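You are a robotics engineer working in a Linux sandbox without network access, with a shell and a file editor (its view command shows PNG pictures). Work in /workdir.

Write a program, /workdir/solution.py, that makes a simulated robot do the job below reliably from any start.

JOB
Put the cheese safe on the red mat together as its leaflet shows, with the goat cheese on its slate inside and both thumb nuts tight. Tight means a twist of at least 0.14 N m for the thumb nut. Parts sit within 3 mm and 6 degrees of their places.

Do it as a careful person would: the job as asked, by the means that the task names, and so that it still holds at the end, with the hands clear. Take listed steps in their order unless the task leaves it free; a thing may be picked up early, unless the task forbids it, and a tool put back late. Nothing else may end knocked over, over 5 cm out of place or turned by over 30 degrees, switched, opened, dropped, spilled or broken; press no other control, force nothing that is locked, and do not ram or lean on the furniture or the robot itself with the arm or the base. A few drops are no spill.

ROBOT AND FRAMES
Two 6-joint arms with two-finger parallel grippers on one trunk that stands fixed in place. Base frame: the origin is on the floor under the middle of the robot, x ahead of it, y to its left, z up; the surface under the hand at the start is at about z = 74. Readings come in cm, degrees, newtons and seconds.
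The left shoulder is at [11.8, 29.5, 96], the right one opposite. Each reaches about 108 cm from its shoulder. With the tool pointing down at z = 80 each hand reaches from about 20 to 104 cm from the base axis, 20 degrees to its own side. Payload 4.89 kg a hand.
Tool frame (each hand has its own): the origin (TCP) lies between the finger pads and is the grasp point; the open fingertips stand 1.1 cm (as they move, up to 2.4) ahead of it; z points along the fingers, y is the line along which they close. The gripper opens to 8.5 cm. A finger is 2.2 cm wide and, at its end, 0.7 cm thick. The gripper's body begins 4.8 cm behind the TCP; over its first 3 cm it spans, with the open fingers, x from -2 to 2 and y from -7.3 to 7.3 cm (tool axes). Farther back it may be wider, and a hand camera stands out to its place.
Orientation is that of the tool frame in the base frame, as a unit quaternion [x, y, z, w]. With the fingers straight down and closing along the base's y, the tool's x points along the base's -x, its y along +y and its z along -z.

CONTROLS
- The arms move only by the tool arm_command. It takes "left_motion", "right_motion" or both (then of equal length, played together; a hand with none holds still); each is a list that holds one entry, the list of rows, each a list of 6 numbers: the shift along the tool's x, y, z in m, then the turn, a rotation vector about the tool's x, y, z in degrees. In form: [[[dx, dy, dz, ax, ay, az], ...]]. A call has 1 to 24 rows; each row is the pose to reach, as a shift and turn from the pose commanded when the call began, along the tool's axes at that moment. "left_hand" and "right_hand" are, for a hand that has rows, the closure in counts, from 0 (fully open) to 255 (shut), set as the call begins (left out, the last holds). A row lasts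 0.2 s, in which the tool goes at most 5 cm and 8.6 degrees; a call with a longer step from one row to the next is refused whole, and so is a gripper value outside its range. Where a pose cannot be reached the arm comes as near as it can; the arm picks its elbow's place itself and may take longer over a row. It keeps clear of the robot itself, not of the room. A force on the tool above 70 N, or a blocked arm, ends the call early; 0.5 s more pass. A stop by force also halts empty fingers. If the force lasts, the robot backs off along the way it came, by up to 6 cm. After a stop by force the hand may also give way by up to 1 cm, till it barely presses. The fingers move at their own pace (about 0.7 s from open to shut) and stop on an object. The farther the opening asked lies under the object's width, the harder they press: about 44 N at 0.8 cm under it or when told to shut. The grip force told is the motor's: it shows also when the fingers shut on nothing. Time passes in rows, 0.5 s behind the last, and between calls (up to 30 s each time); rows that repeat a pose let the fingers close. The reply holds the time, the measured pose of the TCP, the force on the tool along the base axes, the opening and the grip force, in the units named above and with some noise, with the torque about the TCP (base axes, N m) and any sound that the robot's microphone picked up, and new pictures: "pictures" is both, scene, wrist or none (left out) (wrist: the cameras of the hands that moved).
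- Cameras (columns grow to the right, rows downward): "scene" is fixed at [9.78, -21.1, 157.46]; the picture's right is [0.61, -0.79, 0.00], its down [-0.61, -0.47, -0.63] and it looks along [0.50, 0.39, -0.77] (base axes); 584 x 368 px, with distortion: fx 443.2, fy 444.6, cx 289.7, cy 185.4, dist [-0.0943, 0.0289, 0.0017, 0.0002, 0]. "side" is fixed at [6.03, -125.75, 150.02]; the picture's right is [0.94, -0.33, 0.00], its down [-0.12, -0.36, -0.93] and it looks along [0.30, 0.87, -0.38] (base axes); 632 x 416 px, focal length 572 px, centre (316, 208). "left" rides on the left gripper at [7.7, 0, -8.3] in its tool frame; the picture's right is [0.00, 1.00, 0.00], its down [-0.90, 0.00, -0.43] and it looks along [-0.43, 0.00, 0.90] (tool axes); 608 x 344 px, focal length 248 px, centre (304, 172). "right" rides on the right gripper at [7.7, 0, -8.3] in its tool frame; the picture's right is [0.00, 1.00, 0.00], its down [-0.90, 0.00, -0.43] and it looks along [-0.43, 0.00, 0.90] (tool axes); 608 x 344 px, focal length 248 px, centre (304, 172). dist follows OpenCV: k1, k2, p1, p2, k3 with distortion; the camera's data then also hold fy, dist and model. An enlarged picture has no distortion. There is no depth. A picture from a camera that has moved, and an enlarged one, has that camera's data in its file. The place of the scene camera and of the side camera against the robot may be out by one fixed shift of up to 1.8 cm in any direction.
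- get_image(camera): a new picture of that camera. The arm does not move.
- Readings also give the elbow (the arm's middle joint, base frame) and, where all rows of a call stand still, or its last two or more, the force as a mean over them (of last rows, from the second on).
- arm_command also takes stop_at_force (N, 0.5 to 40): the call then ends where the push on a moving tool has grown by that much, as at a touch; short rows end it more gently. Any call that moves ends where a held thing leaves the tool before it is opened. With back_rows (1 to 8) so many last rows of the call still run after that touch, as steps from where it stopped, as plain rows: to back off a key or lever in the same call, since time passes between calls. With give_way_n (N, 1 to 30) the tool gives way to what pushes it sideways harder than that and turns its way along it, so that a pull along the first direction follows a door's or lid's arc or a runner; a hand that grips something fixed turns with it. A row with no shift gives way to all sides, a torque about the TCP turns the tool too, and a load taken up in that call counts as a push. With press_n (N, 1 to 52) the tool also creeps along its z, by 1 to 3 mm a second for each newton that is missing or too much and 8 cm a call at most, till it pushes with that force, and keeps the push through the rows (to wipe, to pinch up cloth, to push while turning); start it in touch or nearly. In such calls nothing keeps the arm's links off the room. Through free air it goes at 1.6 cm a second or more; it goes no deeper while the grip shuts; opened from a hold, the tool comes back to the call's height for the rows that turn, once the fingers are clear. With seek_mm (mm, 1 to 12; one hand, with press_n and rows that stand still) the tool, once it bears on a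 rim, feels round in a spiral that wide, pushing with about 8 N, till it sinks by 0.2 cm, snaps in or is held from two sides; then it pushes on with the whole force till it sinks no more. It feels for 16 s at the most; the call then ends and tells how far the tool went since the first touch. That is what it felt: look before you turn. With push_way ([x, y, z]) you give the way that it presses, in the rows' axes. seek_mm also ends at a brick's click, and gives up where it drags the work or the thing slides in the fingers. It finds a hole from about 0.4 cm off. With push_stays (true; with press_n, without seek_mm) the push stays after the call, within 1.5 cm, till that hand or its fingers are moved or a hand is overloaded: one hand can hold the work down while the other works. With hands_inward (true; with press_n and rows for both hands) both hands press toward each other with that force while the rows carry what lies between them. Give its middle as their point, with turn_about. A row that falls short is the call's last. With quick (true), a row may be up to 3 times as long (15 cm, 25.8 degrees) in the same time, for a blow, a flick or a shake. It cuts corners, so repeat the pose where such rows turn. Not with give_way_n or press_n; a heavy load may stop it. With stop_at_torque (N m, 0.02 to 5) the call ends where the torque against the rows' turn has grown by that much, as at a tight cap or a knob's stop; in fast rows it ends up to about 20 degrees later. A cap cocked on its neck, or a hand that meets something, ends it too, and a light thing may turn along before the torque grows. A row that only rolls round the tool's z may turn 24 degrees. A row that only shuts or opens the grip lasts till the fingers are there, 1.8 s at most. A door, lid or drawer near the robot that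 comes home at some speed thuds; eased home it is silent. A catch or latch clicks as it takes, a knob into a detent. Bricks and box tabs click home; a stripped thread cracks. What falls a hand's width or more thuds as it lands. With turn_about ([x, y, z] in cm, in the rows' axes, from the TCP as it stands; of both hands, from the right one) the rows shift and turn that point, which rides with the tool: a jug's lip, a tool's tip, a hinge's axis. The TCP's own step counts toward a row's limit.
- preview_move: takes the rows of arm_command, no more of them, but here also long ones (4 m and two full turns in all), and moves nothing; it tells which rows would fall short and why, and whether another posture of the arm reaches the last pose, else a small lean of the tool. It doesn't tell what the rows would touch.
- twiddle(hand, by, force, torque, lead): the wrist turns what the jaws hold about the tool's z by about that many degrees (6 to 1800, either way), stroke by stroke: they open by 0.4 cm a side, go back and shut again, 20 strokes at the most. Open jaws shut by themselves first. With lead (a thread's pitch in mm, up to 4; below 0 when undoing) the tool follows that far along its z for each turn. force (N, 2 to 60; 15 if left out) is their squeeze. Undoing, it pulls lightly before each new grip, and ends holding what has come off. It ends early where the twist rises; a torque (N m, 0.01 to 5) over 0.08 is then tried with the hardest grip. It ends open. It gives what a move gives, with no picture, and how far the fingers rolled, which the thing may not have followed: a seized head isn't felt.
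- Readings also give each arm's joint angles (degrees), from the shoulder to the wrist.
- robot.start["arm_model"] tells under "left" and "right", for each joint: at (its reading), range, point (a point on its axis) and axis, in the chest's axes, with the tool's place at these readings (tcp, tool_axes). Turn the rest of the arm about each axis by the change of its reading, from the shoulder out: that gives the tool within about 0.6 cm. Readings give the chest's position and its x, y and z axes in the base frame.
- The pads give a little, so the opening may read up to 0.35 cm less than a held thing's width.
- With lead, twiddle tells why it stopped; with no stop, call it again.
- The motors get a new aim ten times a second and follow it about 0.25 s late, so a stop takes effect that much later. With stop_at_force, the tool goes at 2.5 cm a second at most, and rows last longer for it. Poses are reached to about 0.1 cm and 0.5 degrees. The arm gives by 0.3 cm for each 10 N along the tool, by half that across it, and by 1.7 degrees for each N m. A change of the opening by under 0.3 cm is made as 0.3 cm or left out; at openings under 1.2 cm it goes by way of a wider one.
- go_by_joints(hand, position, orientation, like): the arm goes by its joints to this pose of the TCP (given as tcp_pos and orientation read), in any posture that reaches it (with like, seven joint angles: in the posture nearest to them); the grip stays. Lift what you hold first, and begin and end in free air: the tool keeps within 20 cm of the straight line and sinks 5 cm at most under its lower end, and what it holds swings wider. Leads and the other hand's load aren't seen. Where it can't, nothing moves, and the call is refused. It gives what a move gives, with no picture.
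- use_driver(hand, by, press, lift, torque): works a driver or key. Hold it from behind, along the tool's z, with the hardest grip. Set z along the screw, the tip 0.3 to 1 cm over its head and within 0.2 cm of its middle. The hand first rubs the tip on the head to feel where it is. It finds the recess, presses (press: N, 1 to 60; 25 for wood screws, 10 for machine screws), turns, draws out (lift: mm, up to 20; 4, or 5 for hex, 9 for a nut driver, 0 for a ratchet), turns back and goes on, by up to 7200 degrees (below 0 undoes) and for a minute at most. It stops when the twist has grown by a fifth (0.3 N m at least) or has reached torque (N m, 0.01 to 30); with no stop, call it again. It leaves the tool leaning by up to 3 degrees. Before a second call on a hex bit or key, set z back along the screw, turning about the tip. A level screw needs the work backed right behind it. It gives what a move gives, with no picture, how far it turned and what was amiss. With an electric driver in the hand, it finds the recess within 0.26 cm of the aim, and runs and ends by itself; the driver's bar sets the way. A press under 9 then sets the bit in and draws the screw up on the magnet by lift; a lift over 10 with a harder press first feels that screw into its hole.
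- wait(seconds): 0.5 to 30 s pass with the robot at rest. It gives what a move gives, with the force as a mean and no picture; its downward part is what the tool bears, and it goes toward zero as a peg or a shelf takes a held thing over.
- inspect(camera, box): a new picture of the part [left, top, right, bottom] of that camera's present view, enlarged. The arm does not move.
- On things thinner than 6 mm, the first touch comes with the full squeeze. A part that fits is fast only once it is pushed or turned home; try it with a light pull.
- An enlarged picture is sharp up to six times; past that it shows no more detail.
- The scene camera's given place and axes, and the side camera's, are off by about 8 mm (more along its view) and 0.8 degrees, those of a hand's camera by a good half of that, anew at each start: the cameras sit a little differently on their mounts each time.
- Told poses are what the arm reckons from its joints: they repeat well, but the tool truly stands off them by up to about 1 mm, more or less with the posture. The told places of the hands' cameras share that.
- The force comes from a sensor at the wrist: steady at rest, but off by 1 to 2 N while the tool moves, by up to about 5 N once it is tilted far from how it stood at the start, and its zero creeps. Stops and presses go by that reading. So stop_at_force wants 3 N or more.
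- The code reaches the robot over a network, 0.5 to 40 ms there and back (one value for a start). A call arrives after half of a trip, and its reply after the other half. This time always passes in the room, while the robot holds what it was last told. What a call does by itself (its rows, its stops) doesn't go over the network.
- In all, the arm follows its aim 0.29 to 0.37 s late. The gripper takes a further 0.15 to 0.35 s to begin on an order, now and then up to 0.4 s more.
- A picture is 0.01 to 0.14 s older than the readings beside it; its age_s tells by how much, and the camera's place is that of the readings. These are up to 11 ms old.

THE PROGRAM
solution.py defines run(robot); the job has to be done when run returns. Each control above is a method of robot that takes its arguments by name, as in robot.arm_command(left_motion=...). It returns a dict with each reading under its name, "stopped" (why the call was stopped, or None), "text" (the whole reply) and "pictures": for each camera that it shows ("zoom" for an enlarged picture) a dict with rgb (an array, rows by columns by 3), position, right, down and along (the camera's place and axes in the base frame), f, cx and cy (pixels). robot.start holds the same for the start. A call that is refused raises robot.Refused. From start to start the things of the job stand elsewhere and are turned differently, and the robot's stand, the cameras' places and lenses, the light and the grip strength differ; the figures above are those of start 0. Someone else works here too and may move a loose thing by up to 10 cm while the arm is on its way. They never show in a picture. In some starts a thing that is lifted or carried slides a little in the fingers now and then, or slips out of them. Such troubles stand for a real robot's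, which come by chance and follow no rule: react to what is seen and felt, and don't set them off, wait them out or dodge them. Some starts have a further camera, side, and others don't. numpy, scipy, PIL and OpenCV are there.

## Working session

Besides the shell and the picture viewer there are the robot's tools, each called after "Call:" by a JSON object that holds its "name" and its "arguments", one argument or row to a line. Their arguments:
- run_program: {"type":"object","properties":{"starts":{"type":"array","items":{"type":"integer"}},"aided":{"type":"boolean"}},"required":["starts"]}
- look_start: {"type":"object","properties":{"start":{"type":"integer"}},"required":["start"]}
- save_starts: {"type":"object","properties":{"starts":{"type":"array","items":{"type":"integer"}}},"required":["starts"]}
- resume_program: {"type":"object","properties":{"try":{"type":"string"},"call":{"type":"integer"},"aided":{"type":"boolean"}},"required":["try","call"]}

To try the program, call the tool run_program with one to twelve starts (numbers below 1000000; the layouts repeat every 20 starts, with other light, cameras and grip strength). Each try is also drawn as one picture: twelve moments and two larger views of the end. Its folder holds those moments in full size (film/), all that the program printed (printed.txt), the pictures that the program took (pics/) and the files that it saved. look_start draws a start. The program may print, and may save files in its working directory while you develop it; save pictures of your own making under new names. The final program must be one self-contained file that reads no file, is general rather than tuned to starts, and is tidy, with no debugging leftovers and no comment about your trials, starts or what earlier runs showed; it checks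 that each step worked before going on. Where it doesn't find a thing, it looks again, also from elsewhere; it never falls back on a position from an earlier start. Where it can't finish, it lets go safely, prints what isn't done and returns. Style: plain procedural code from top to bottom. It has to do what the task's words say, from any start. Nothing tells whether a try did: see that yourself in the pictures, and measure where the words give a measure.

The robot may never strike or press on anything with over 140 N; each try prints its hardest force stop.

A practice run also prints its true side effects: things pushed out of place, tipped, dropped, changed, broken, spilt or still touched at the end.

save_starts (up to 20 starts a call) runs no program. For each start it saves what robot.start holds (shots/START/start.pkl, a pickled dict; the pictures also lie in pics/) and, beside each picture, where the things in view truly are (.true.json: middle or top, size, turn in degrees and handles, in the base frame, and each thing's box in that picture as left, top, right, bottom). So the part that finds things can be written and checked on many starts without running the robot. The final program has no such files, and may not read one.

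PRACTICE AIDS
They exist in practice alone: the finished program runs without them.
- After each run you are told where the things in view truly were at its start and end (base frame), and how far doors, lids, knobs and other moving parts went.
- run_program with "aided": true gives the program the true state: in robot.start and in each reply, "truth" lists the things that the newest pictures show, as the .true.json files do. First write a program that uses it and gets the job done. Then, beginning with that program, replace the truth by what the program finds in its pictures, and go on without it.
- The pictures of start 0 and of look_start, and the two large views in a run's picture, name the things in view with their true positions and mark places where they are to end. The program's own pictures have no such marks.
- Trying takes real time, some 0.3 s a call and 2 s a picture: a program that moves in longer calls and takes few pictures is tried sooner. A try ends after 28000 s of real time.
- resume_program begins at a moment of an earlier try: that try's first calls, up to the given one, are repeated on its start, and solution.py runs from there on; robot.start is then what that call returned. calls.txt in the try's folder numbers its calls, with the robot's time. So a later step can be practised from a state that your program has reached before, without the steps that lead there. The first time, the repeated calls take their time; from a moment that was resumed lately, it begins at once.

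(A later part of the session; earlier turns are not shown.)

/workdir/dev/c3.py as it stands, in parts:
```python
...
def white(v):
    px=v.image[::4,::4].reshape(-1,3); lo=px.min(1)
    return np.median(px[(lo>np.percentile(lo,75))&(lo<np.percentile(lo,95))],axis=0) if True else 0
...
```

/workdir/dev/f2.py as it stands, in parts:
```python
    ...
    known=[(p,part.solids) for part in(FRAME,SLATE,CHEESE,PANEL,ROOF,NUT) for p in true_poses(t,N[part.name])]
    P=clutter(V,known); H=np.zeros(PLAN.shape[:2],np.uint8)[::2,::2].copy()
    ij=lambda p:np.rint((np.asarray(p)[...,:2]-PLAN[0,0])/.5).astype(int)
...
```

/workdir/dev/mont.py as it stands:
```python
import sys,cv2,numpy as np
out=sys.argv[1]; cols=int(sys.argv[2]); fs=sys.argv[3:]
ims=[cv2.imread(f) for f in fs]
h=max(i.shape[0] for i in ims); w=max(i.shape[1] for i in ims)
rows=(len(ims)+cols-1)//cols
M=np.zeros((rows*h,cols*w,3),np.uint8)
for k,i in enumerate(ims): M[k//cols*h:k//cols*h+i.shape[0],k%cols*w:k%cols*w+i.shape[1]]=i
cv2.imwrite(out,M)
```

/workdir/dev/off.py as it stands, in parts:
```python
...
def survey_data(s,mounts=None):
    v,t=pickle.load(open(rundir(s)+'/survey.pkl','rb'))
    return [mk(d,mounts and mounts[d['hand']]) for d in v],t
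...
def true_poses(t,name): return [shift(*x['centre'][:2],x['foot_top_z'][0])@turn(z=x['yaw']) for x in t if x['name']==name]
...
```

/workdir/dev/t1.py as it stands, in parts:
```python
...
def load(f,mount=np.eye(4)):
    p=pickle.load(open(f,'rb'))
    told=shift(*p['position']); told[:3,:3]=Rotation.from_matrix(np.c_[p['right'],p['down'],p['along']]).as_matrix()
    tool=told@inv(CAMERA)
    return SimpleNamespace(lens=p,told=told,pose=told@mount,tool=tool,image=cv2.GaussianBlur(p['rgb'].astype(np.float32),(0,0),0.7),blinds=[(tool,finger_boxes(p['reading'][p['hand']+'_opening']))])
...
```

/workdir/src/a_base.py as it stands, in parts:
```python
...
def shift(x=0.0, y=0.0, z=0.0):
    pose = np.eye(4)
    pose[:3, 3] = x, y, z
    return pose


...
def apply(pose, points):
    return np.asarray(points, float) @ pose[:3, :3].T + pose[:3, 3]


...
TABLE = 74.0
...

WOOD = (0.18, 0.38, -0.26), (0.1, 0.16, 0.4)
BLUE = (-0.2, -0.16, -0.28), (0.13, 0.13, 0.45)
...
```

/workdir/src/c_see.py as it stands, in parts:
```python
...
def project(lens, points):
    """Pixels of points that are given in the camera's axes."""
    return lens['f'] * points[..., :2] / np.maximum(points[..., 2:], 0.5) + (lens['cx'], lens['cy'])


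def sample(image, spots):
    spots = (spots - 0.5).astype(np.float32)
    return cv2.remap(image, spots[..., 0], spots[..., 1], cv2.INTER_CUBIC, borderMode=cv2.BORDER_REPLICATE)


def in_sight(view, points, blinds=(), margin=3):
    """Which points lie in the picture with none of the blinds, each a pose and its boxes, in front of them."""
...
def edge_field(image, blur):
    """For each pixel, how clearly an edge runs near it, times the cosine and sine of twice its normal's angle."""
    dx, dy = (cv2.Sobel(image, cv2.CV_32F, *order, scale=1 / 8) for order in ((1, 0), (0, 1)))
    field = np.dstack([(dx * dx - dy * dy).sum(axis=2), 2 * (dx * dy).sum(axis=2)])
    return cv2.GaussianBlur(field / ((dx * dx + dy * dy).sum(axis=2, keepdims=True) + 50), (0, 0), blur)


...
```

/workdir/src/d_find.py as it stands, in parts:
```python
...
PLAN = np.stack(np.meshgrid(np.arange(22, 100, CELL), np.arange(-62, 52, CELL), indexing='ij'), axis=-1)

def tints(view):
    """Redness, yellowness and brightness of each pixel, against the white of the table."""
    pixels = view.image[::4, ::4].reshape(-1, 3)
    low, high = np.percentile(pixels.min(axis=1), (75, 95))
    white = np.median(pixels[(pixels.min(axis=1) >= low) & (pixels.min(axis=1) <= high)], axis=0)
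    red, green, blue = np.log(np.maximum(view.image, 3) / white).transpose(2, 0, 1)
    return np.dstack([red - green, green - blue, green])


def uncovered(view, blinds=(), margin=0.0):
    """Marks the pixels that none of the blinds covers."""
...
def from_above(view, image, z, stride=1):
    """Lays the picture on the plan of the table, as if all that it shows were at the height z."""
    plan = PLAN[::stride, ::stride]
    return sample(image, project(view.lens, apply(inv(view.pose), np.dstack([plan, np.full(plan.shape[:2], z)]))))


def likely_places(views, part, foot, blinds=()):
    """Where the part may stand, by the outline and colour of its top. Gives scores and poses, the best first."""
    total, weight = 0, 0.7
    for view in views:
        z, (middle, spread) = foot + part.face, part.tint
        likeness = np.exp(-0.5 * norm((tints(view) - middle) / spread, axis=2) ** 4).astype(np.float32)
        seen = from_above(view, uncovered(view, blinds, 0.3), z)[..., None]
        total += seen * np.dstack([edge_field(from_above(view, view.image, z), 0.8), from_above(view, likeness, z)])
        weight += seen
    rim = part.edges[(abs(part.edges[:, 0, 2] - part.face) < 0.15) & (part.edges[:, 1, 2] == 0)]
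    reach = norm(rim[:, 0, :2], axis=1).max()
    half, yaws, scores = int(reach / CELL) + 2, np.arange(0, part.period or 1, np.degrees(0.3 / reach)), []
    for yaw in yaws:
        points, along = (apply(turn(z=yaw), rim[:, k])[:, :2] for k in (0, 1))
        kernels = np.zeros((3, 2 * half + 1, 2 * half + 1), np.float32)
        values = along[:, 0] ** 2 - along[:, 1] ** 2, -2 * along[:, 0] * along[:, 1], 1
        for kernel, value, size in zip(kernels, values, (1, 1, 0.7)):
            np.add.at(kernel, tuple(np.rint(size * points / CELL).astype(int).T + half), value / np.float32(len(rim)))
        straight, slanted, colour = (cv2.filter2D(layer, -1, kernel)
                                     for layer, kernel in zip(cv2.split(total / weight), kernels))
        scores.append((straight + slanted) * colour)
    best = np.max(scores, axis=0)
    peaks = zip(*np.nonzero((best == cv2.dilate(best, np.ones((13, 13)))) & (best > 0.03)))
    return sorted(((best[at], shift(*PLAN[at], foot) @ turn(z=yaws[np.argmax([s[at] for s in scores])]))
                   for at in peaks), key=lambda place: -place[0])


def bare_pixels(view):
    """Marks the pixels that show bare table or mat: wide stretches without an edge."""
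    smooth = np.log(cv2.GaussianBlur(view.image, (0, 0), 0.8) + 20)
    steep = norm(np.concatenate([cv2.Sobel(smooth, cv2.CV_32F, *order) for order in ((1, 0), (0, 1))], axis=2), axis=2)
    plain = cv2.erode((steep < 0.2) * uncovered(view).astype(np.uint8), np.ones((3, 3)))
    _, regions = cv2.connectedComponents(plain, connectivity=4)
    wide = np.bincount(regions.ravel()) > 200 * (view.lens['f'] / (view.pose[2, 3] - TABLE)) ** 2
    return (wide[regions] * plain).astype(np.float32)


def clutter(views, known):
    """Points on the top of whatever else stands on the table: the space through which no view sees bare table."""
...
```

View /workdir/pics/hull.png

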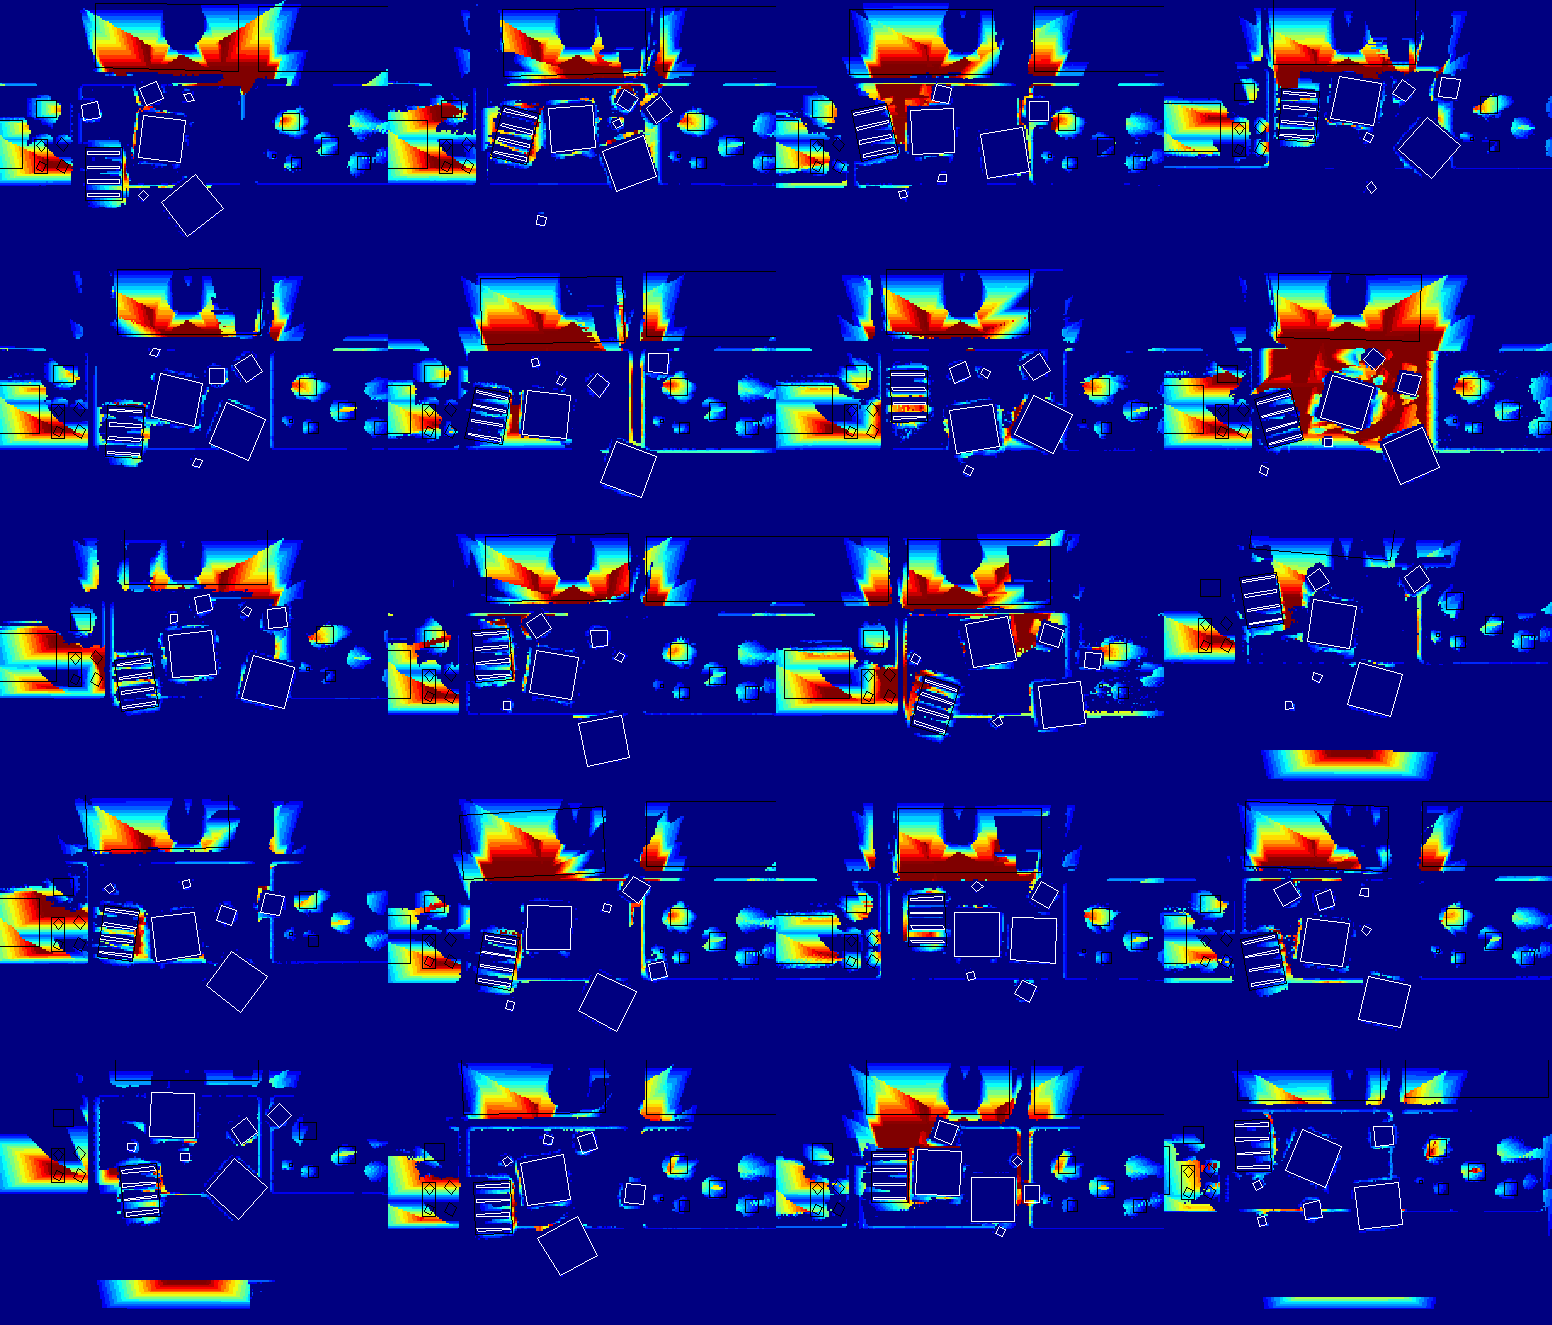

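View /workdir/pics/bare.png

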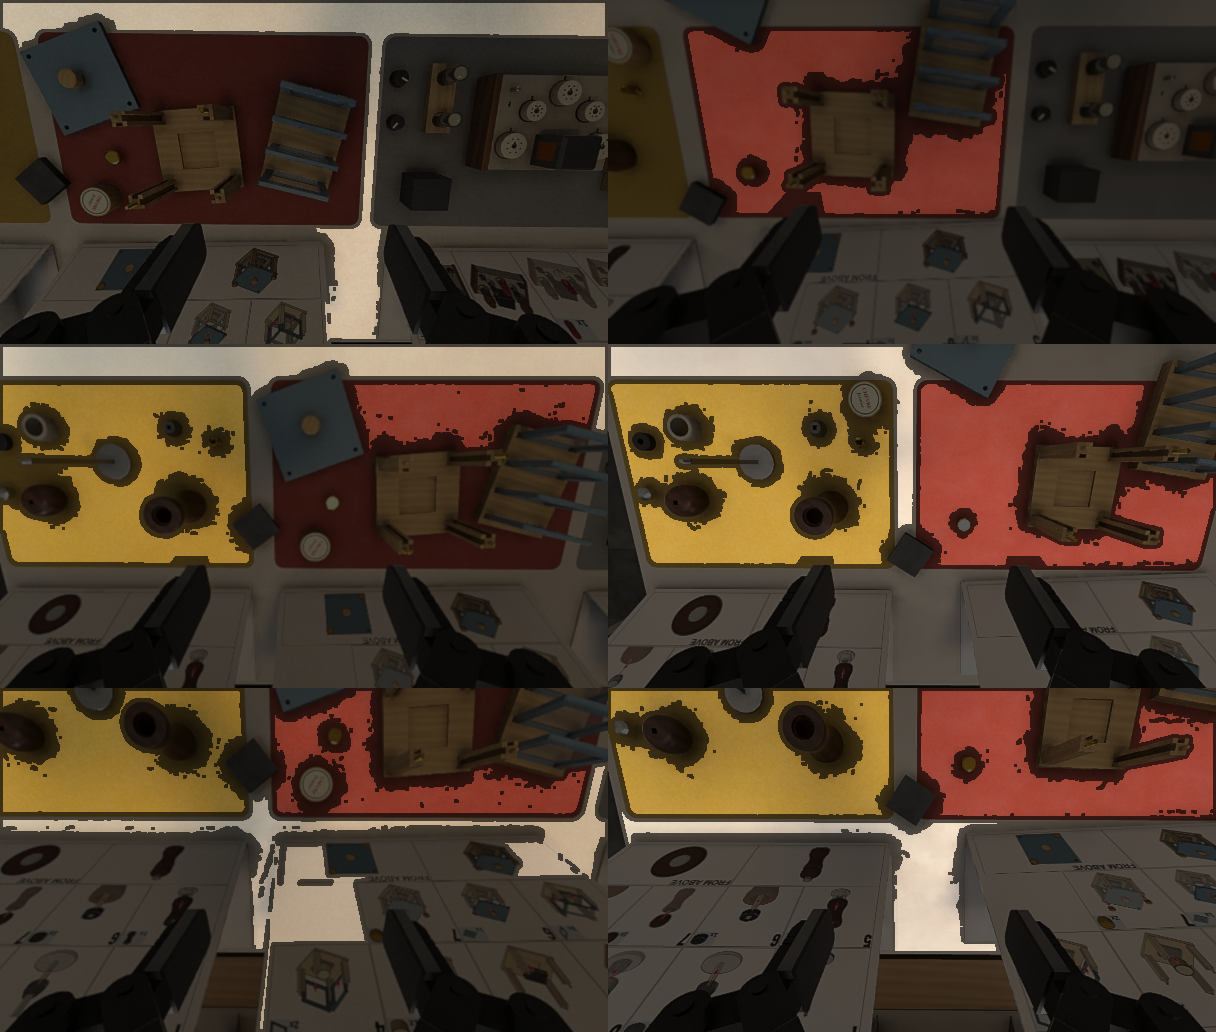

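```bash
cd /workdir; cat > dev/c4.py <<'E'
exec(open('/workdir/dev/off.py').read())
M=pickle.load(open('/workdir/dev/mounts.pkl','rb'))
import matplotlib; 
E
cat > dev/c4.py <<'E'
exec(open('/workdir/dev/off.py').read())
M=pickle.load(open('/workdir/dev/mounts.pkl','rb'))
R={}
for s in range(100,120):
    V,t=survey_data(s,M[s]); G=true_poses(t,'grinder body')[0]; G=shift(*G[:3,3]); T=true_poses(t,'transformer cover')
    for nm,pts in(('body',[(2.0*np.cos(a),2.0*np.sin(a),8.6) for a in range(6)]),('bodyside',[(0,2.0,z) for z in(2,4,6)]),('yellow',[(x,y,0) for x in(-16,7) for y in(3,-5,-12)]),('red',[(x,y,0) for x in(-15,-5,8) for y in(14,25,50)]),('grey',[(x,y,0) for x in(-16.5,9) for y in(66,70,76)])):
        for v in V:
            P=apply(G,pts); ok=in_sight(v,P)
            if ok.sum()<3: continue
            R.setdefault(nm,[]).append(np.median(sample(tints(v).astype(np.float32),project(v.lens,apply(inv(v.pose),P[ok]))[None])[0],axis=0))
for k,a in R.items():
    a=np.array(a); print(k,len(a)); print(np.percentile(a,[3,10,25,50,75,90,97],axis=0).T.round(2))
E
python dev/c4.py
```

```text
body 45
[[ 0.2   0.22  0.25  0.3   0.33  0.36  0.39]
 [ 0.03  0.05  0.07  0.1   0.15  0.19  0.2 ]
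 [-1.37 -1.25 -1.14 -1.08 -0.97 -0.89 -0.86]]
bodyside 55
[[ 0.36  0.38  0.41  0.45  0.49  0.52  0.54]
 [ 0.6   0.64  0.75  0.87  0.98  1.05  1.08]
 [-1.81 -1.73 -1.63 -1.55 -1.38 -1.32 -1.19]]
yellow 63
[[ 0.15  0.16  0.16  0.17  0.18  0.19  0.21]
 [ 0.75  0.77  0.79  0.81  0.83  0.84  0.86]
 [-0.56 -0.5  -0.43 -0.39 -0.35 -0.32 -0.3 ]]
red 120
[[ 0.09  0.55  0.73  0.76  0.78  0.8   0.8 ]
 [ 0.04  0.1   0.11  0.13  0.15  0.17  0.18]
 [-1.27 -1.24 -1.2  -1.13 -1.08 -1.03 -0.77]]
grey 69
[[-0.05 -0.04 -0.04 -0.02 -0.01 -0.    0.  ]
 [-0.07 -0.05 -0.04 -0.03 -0.02 -0.01  0.01]
 [-0.68 -0.58 -0.54 -0.49 -0.45 -0.42 -0.38]]
```

```bash
cd /workdir; python - <<'E'
p='/workdir/src/d_find.py'; s=open(p).read()
s=s[:s.index('def bare_pixels')]+'''def clutter(views):
    """Points on the top of the other things on the table: of the space in which every view sees a strange colour."""
    masks = []
    for view in views:
        usual = np.max([likeness(view, tint) for tint in (PLAIN, RED_MAT, YELLOW_MAT, WOOD, BLUE)], axis=0)
        strange = cv2.dilate(cv2.erode(np.float32(usual < 0.5), np.ones((5, 5))), np.ones((7, 7)))
        masks.append(np.dstack([strange, 1 - strange]) * uncovered(view)[..., None])
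    solid, top = True, TABLE
    for z in TABLE + np.arange(1, 16):
        strange, usual = cv2.split(sum(from_above(view, mask, z, 2) for view, mask in zip(views, masks)))
        solid = solid & (strange > 1.5) & (usual < 0.5)
        top = top + solid
    return np.dstack([PLAN[::2, ::2], top])[top > TABLE + 1]
'''
s=s.replace('''def tints(view):
    """Redness, yellowness and brightness of each pixel, against the white of the table."""
''','''def likeness(view, tint):
    """How well each pixel agrees with a tint: redness, yellowness and brightness against the table's white."""
''').replace("    return np.dstack([red - green, green - blue, green])\n","    return np.float32(np.exp(-0.5 * norm((np.dstack([red - green, green - blue, green]) - tint[0]) / tint[1], axis=2) ** 4))\n")
s=s.replace('''        z, (middle, spread) = foot + part.face, part.tint
        likeness = np.exp(-0.5 * norm((tints(view) - middle) / spread, axis=2) ** 4).astype(np.float32)
        seen = from_above(view, uncovered(view, blinds, 0.3), z)[..., None]
        total += seen * np.dstack([edge_field(from_above(view, view.image, z), 0.8), from_above(view, likeness, z)])
        weight += seen
''','''        image, colour, seen = (from_above(view, layer, foot + part.face) for layer in (
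            view.image, likeness(view, part.tint), uncovered(view, blinds, 0.3)))
        total += seen[..., None] * np.dstack([edge_field(image, 0.8), colour])
        weight += seen[..., None]
''')
open(p,'w').write(s)
p='/workdir/src/a_base.py'; s=open(p).read()
s=s.replace("WOOD = (","""PLAIN = (0.0, 0.0, -0.4), (0.2, 0.25, 0.85)
RED_MAT = (0.76, 0.15, -1.15), (0.22, 0.28, 0.65)
YELLOW_MAT = (0.18, 0.82, -0.42), (0.17, 0.35, 0.6)
WOOD = (""")
open(p,'w').write(s)
E
sed -i 's/P=clutter(V,known)/P=clutter(V)/; /if s in(101,113)/d; /bare.png/d' dev/f2.py; python dev/f2.py
```

```text
0.5568263530731201
```

View /workdir/pics/hull.png

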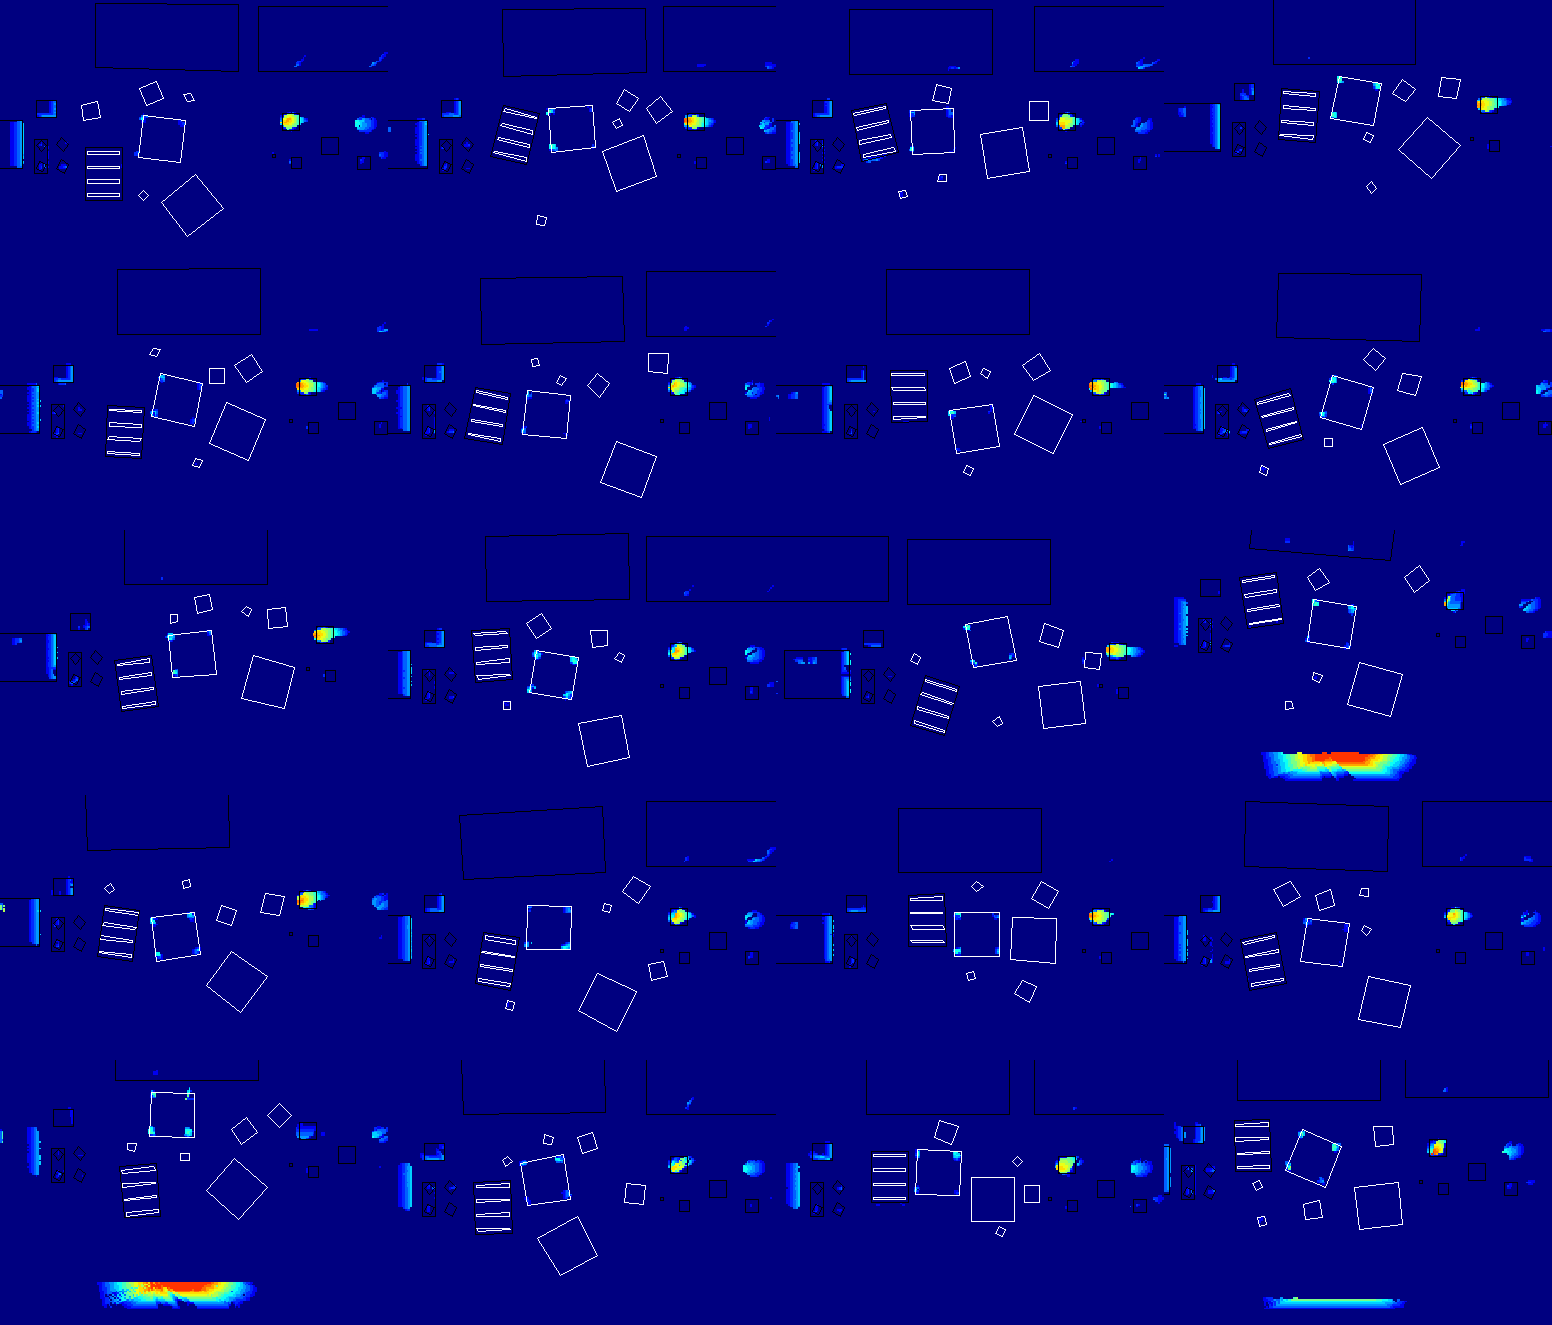

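```bash
cd /workdir; sed -i 's/(strange > 1.5)/(strange > 0.5)/' src/d_find.py; ls runs/014_start1/ | tail -22; tail -22 runs/014_start1/printed.txt | cut -c1-220; ls runs/014_start1/*.jpg | tail -14 | sed -n '1p;2p;5p;7p' | xargs python dev/mont.py pics/m.png 1
```

```text
fit054_panel.jpg
fit055_roof.jpg
fit056_roof.jpg
fit057_roof.jpg
fit058_frame.jpg
fit059_roof.jpg
fit060_frame.jpg
fit061_roof.jpg
fit062_thumb.jpg
fit063_thumb.jpg
fit064_thumb.jpg
fit065_frame.jpg
fit066_frame.jpg
fit067_thumb.jpg
fit068_thumb.jpg
fit069_thumb.jpg
fit070_thumb.jpg
fit073_thumb.jpg
pics
printed.txt
solution.py
survey.pkl
  [fit060 frame 0.75 n=32] frame [ 62.351  -1.971  74.026   0.004  -0.002 -88.196] 0.75
  [fit061 roof 0.97 n=62] roof sits [-0.243 -0.116  0.012 -0.339 -0.211  2.458] 0.97
TRUTH {'name': 'thumb nut', 'centre': [35.0, 7.0, 74.8], 'size': [2.2, 2.2, 1.6], 'yaw': -9.0, 'tilt': 0, 'foot_top_z': [74.0, 75.6]}
  [fit062 thumb nut 0.97 n=64] thumb nut seen [35.01  7.05 74.02 -0.01 -0.03 -9.  ] 0.97
  [fit063 thumb nut 0.92 n=64] thumb nut seen [35.02  7.02 74.02 -0.03 -0.04 -9.  ] 0.92
down True
opening 2.17 24.3 [-0.2, -0.1, 0.0]
  [fit064 thumb nut 0.92 n=112] thumb nut in hand [-0.041  0.026  0.018  0.018 -0.746  0.   ] 0.92
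  [fit065 frame 0.77 n=104] frame [ 61.988  -2.095  74.015  -0.004   0.007 -86.184] 0.77
lowered False [-0.039 -0.011  0.657  0.159  0.16  -0.262] [-0.6, -0.2, -0.5] stopped in row 13 (left hand): the force on the tool changed by as much as was asked; the commanded pose now lies on the row's line, as far alo
  [fit066 frame 0.84 n=138] frame [ 61.957  -2.048  74.018   0.016  -0.004 -86.218] 0.84
  [fit067 thumb nut 0.98 n=64] thumb nut sits [ 0.074 -0.049  0.555 -0.01  -0.987 -0.   ] 0.98
TRUTH {'name': 'thumb nut', 'centre': [63.3, -15.5, 74.8], 'size': [2.2, 2.2, 1.6], 'yaw': -63.0, 'tilt': 0, 'foot_top_z': [74.0, 75.6]}
  [fit068 thumb nut 0.98 n=64] thumb nut seen [ 63.3  -15.56  74.04   0.04  -0.05 -63.  ] 0.98
  [fit069 thumb nut 0.94 n=64] thumb nut seen [ 63.3  -15.57  74.02  -0.04   0.01 -63.  ] 0.94
down True
opening 2.17 25.6 [-0.5, 0.3, 1.1]
  [fit070 thumb nut 0.88 n=112] thumb nut in hand [-0.021 -0.005 -0.015  0.031 -0.647  0.   ] 0.88
  [fit071 frame 0.00 n=0] frame [ 61.957  -2.048  74.027   0.      0.    -86.218] 0.0
lowered False [ 0.007 -0.006  0.642 -0.172  0.163 -0.112] [-1.0, -0.3, 1.1] stopped in row 14 (right hand): the force on the tool changed by as much as was asked; the commanded pose now lies on the row's line, as far alo
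  [fit072 frame 0.00 n=0] frame [ 61.957  -2.048  74.027   0.      0.    -86.218] 0.0
  [fit073 thumb nut 0.88 n=64] thumb nut sits [ 0.135 -0.003  0.541 -0.357 -1.04   0.   ] 0.88
```

View /workdir/pics/m.png

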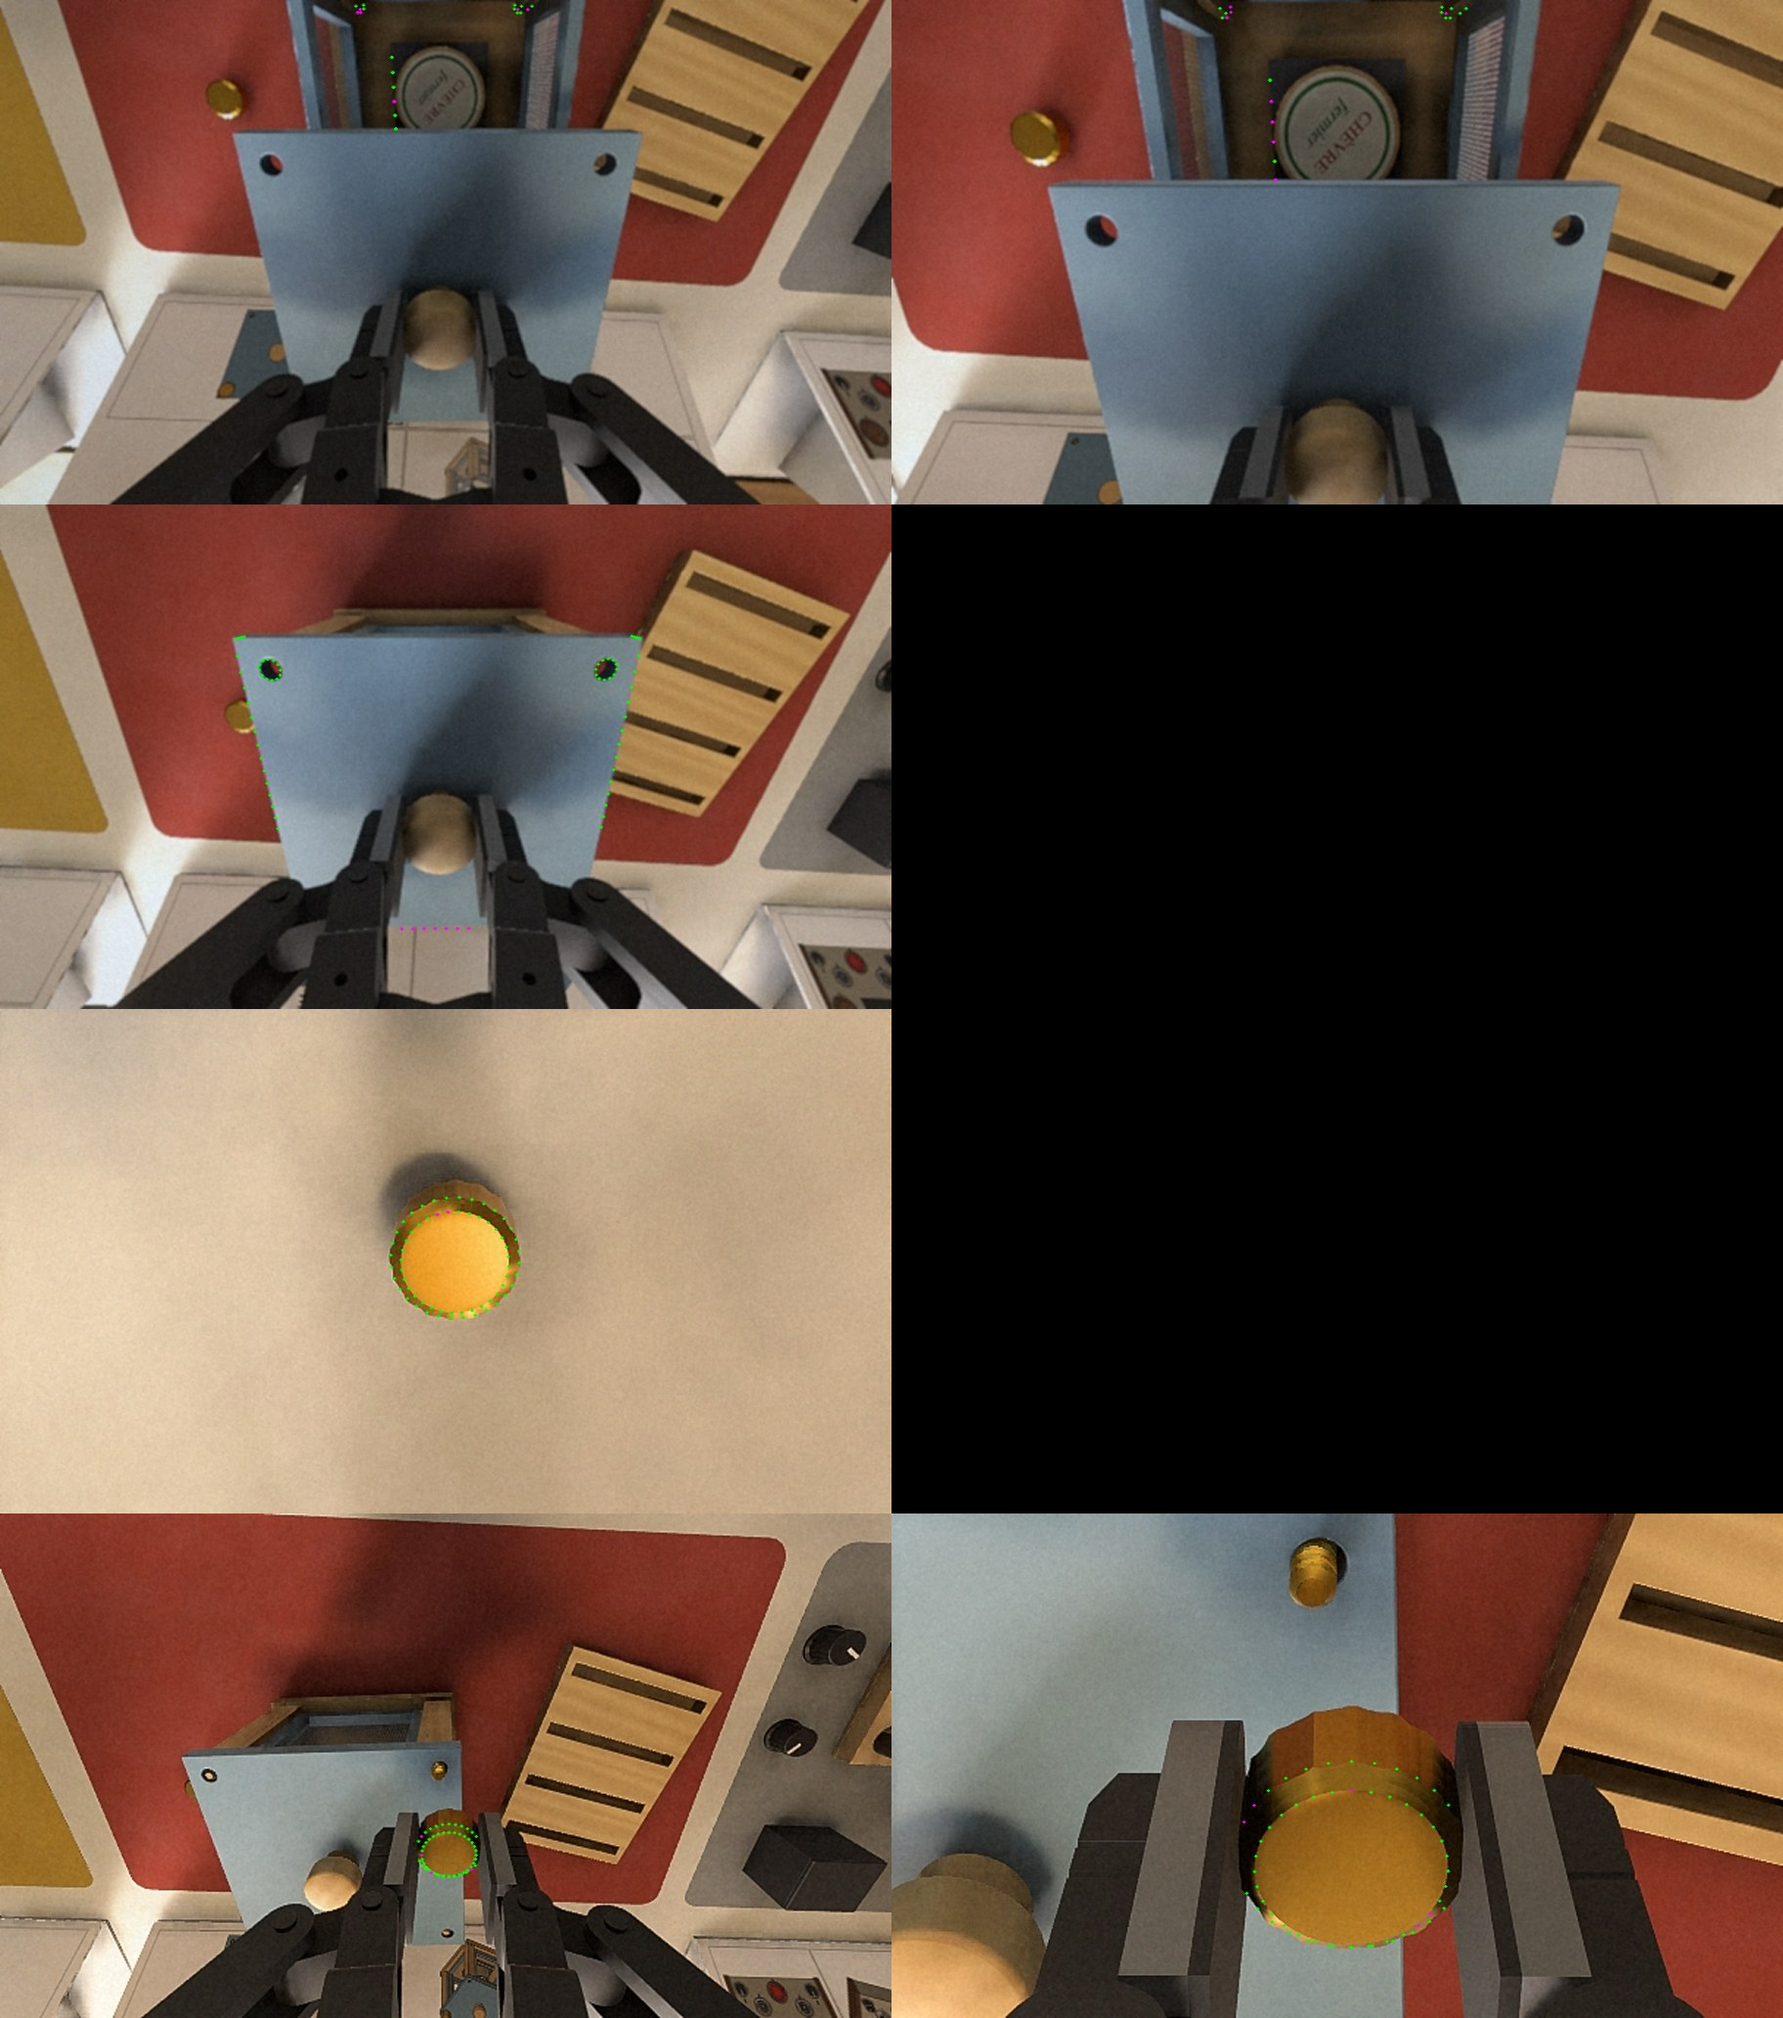

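```bash
cd /workdir; for s in 1 2 3 5; do echo == $s; grep -E "lowered|sits|opening|in hand" runs/014_start$s/printed.txt | sed -E 's/ *\[fit[^]]*\] //g; s/stopped in.*/STOP/' | cut -c1-110 | head -9; done; grep -h "opening" runs/014_start*/printed.txt | awk '{print $2,$3}' | sort | tr '\n' ';'; grep -h -E "STOP|DROP|SOUND" runs/01[0-4]*/printed.txt | cut -c1-260 | head -20
```

```text
== 1
opening 5.59 24.8 [-0.4, 0.2, 0.2]
slate in hand [ 0.055 -0.012 -0.075 -0.113 -0.301 -0.012] 0.93
slate in hand [ 0.035 -0.01  -0.059 -0.111  0.026 -0.027] 0.81
lowered False [-0.049 -0.015  0.21  -0.135  0.278  0.004] [-0.2, 0.0, 0.0] STOP
slate sits [ 0.012  0.027 -0.067  0.244 -0.811 -0.031] 1.0
opening 4.67 15.7 [-0.7, 0.4, 0.4]
cheese in hand [-0.    -0.007 -0.009  0.12   0.217 -0.   ] 0.92
cheese in hand [ 0.006 -0.006 -0.011  0.117  0.165 -0.   ] 0.93
lowered False [-0.019  0.037  0.016  0.077  0.074 -0.217] [-0.2, -0.2, 0.7] STOP
== 2
opening 5.61 38.7 [0.2, 0.5, 0.5]
slate in hand [-0.018  0.005 -0.018  0.026  0.015 -0.099] 0.97
slate in hand [-0.027  0.008 -0.011 -0.031  0.142 -0.075] 0.73
lowered False [-0.071  0.026  0.189 -0.04   0.214  0.283] [0.6, 0.2, 1.2] STOP
slate sits [-0.03   0.001  0.01   0.136 -0.384  0.175] 1.0
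opening 4.73 20.8 [0.3, 0.6, 4.1]
cheese in hand [ 0.013  0.01  -0.019  0.02   0.024 -0.   ] 0.95
cheese in hand [ 0.003  0.011 -0.018  0.004  0.019  0.   ] 0.96
lowered False [ 0.043  0.006  0.053  0.009 -0.039 -0.041] [0.2, 0.0, 0.8] STOP
== 3
opening 5.61 27.6 [0.4, -0.2, 0.3]
slate in hand [ 0.028 -0.016 -0.042 -0.143  0.012  0.176] 0.79
slate in hand [ 0.01  -0.016 -0.045 -0.131  0.13   0.184] 0.77
lowered False [-0.023  0.028  0.159  0.067  0.469 -0.131] [0.4, 0.4, 0.3] STOP
slate sits [-0.047  0.025  0.128  0.54   0.423 -0.199] 1.0
opening 4.68 17.9 [-0.2, 0.3, 0.1]
cheese in hand [-0.071 -0.013  0.043  0.069 -0.082  0.   ] 0.95
cheese in hand [-0.066 -0.012  0.045  0.108 -0.158 -0.   ] 0.93
lowered False [ 0.011 -0.005  0.022  0.078  0.04   0.134] [0.4, 0.2, 0.2] STOP
== 5
opening 5.59 29.1 [-1.3, 0.1, 0.9]
slate in hand [ 0.035  0.016 -0.015  0.012 -0.285 -0.206] 0.94
slate in hand [ 0.021  0.019 -0.009  0.009 -0.186 -0.242] 0.86
lowered False [-0.001 -0.005  0.442  0.093  0.102  0.023] [-0.4, -0.2, 1.1] STOP
slate sits [-0.022  0.003  0.004  0.574 -0.589  0.231] 1.0
opening 4.67 18.2 [-0.5, 0.2, 0.5]
cheese in hand [-0.056  0.018 -0.041 -0.054 -0.161 -0.   ] 0.93
cheese in hand [ 0.556  0.021 -0.468 -0.012 -4.179  0.002] 0.38
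lowered False [ 0.024 -0.032  0.661  0.103  0.008  0.264] [0.0, 0.3, -0.7] STOP
0.68 25.6;0.68 26.0;0.68 26.5;0.68 26.5;0.68 30.8;0.68 30.9;0.68 31.2;0.68 31.3;0.68 42.6;0.68 42.7;0.68 43.0;0.68 43.4;0.69 30.1;0.69 30.2;0.69 30.4;0.69 30.9;2.16 29.6;2.17 24.3;2.17 25.6;2.18 38.5;2.18 40.4;2.19 27.5;2.2 27.0;2.55 27.0;2.55 31.1;2.55 31.5;2.55 43.7;4.47 0.0;4.62 5.5;4.67 15.7;4.67 18.2;4.68 17.9;4.73 20.8;5.59 24.8;5.59 24.8;5.59 27.1;5.59 29.1;5.61 27.6;5.61 38.7;STOP 141.7 stopped in row 3 (right hand): the force on the tool passed its limit at 79 N (the readings are from after the stop); the commanded pose is now the measured one from [ 67.52  -11.803  82.143] at [ 68.01  -11.983  82.103] to [ 67.291 -11.927  79.979]
STOP 149.6 stopped in row 4 (right hand): the force on the tool passed its limit at 75 N (the readings are from after the stop); the commanded pose is now the measured one from [ 67.53  -12.003  80.633] at [ 67.68  -12.123  80.353] to [ 67.291 -11.927  79.979]
STOP 161.6 stopped in row 5 (right hand): the force on the tool passed its limit at 72 N (the readings are from after the stop); the commanded pose is now the measured one from [ 67.46  -11.983  80.423] at [ 67.43  -11.923  80.383] to [ 67.291 -11.927  79.979]
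DROPPED cheese 171.9 right_joint angles: [14.4, 37.3, 0.0, 90.3, 127.7, 88.7, -0.8]
SOUND 423.9 {'heard': 'thud'}
STOP 423.9 stopped in row 10 (left hand): the held thing left the tool; the commanded pose is now the measured one from [66.111  1.19  78.781] at [66.081  1.19  97.501] to [66.111  1.19  97.5  ] 10
DROPPED thumb nut 423.9 -30.3, 133.92]
DROPPED cheese 148.6 ening: 4.45
```

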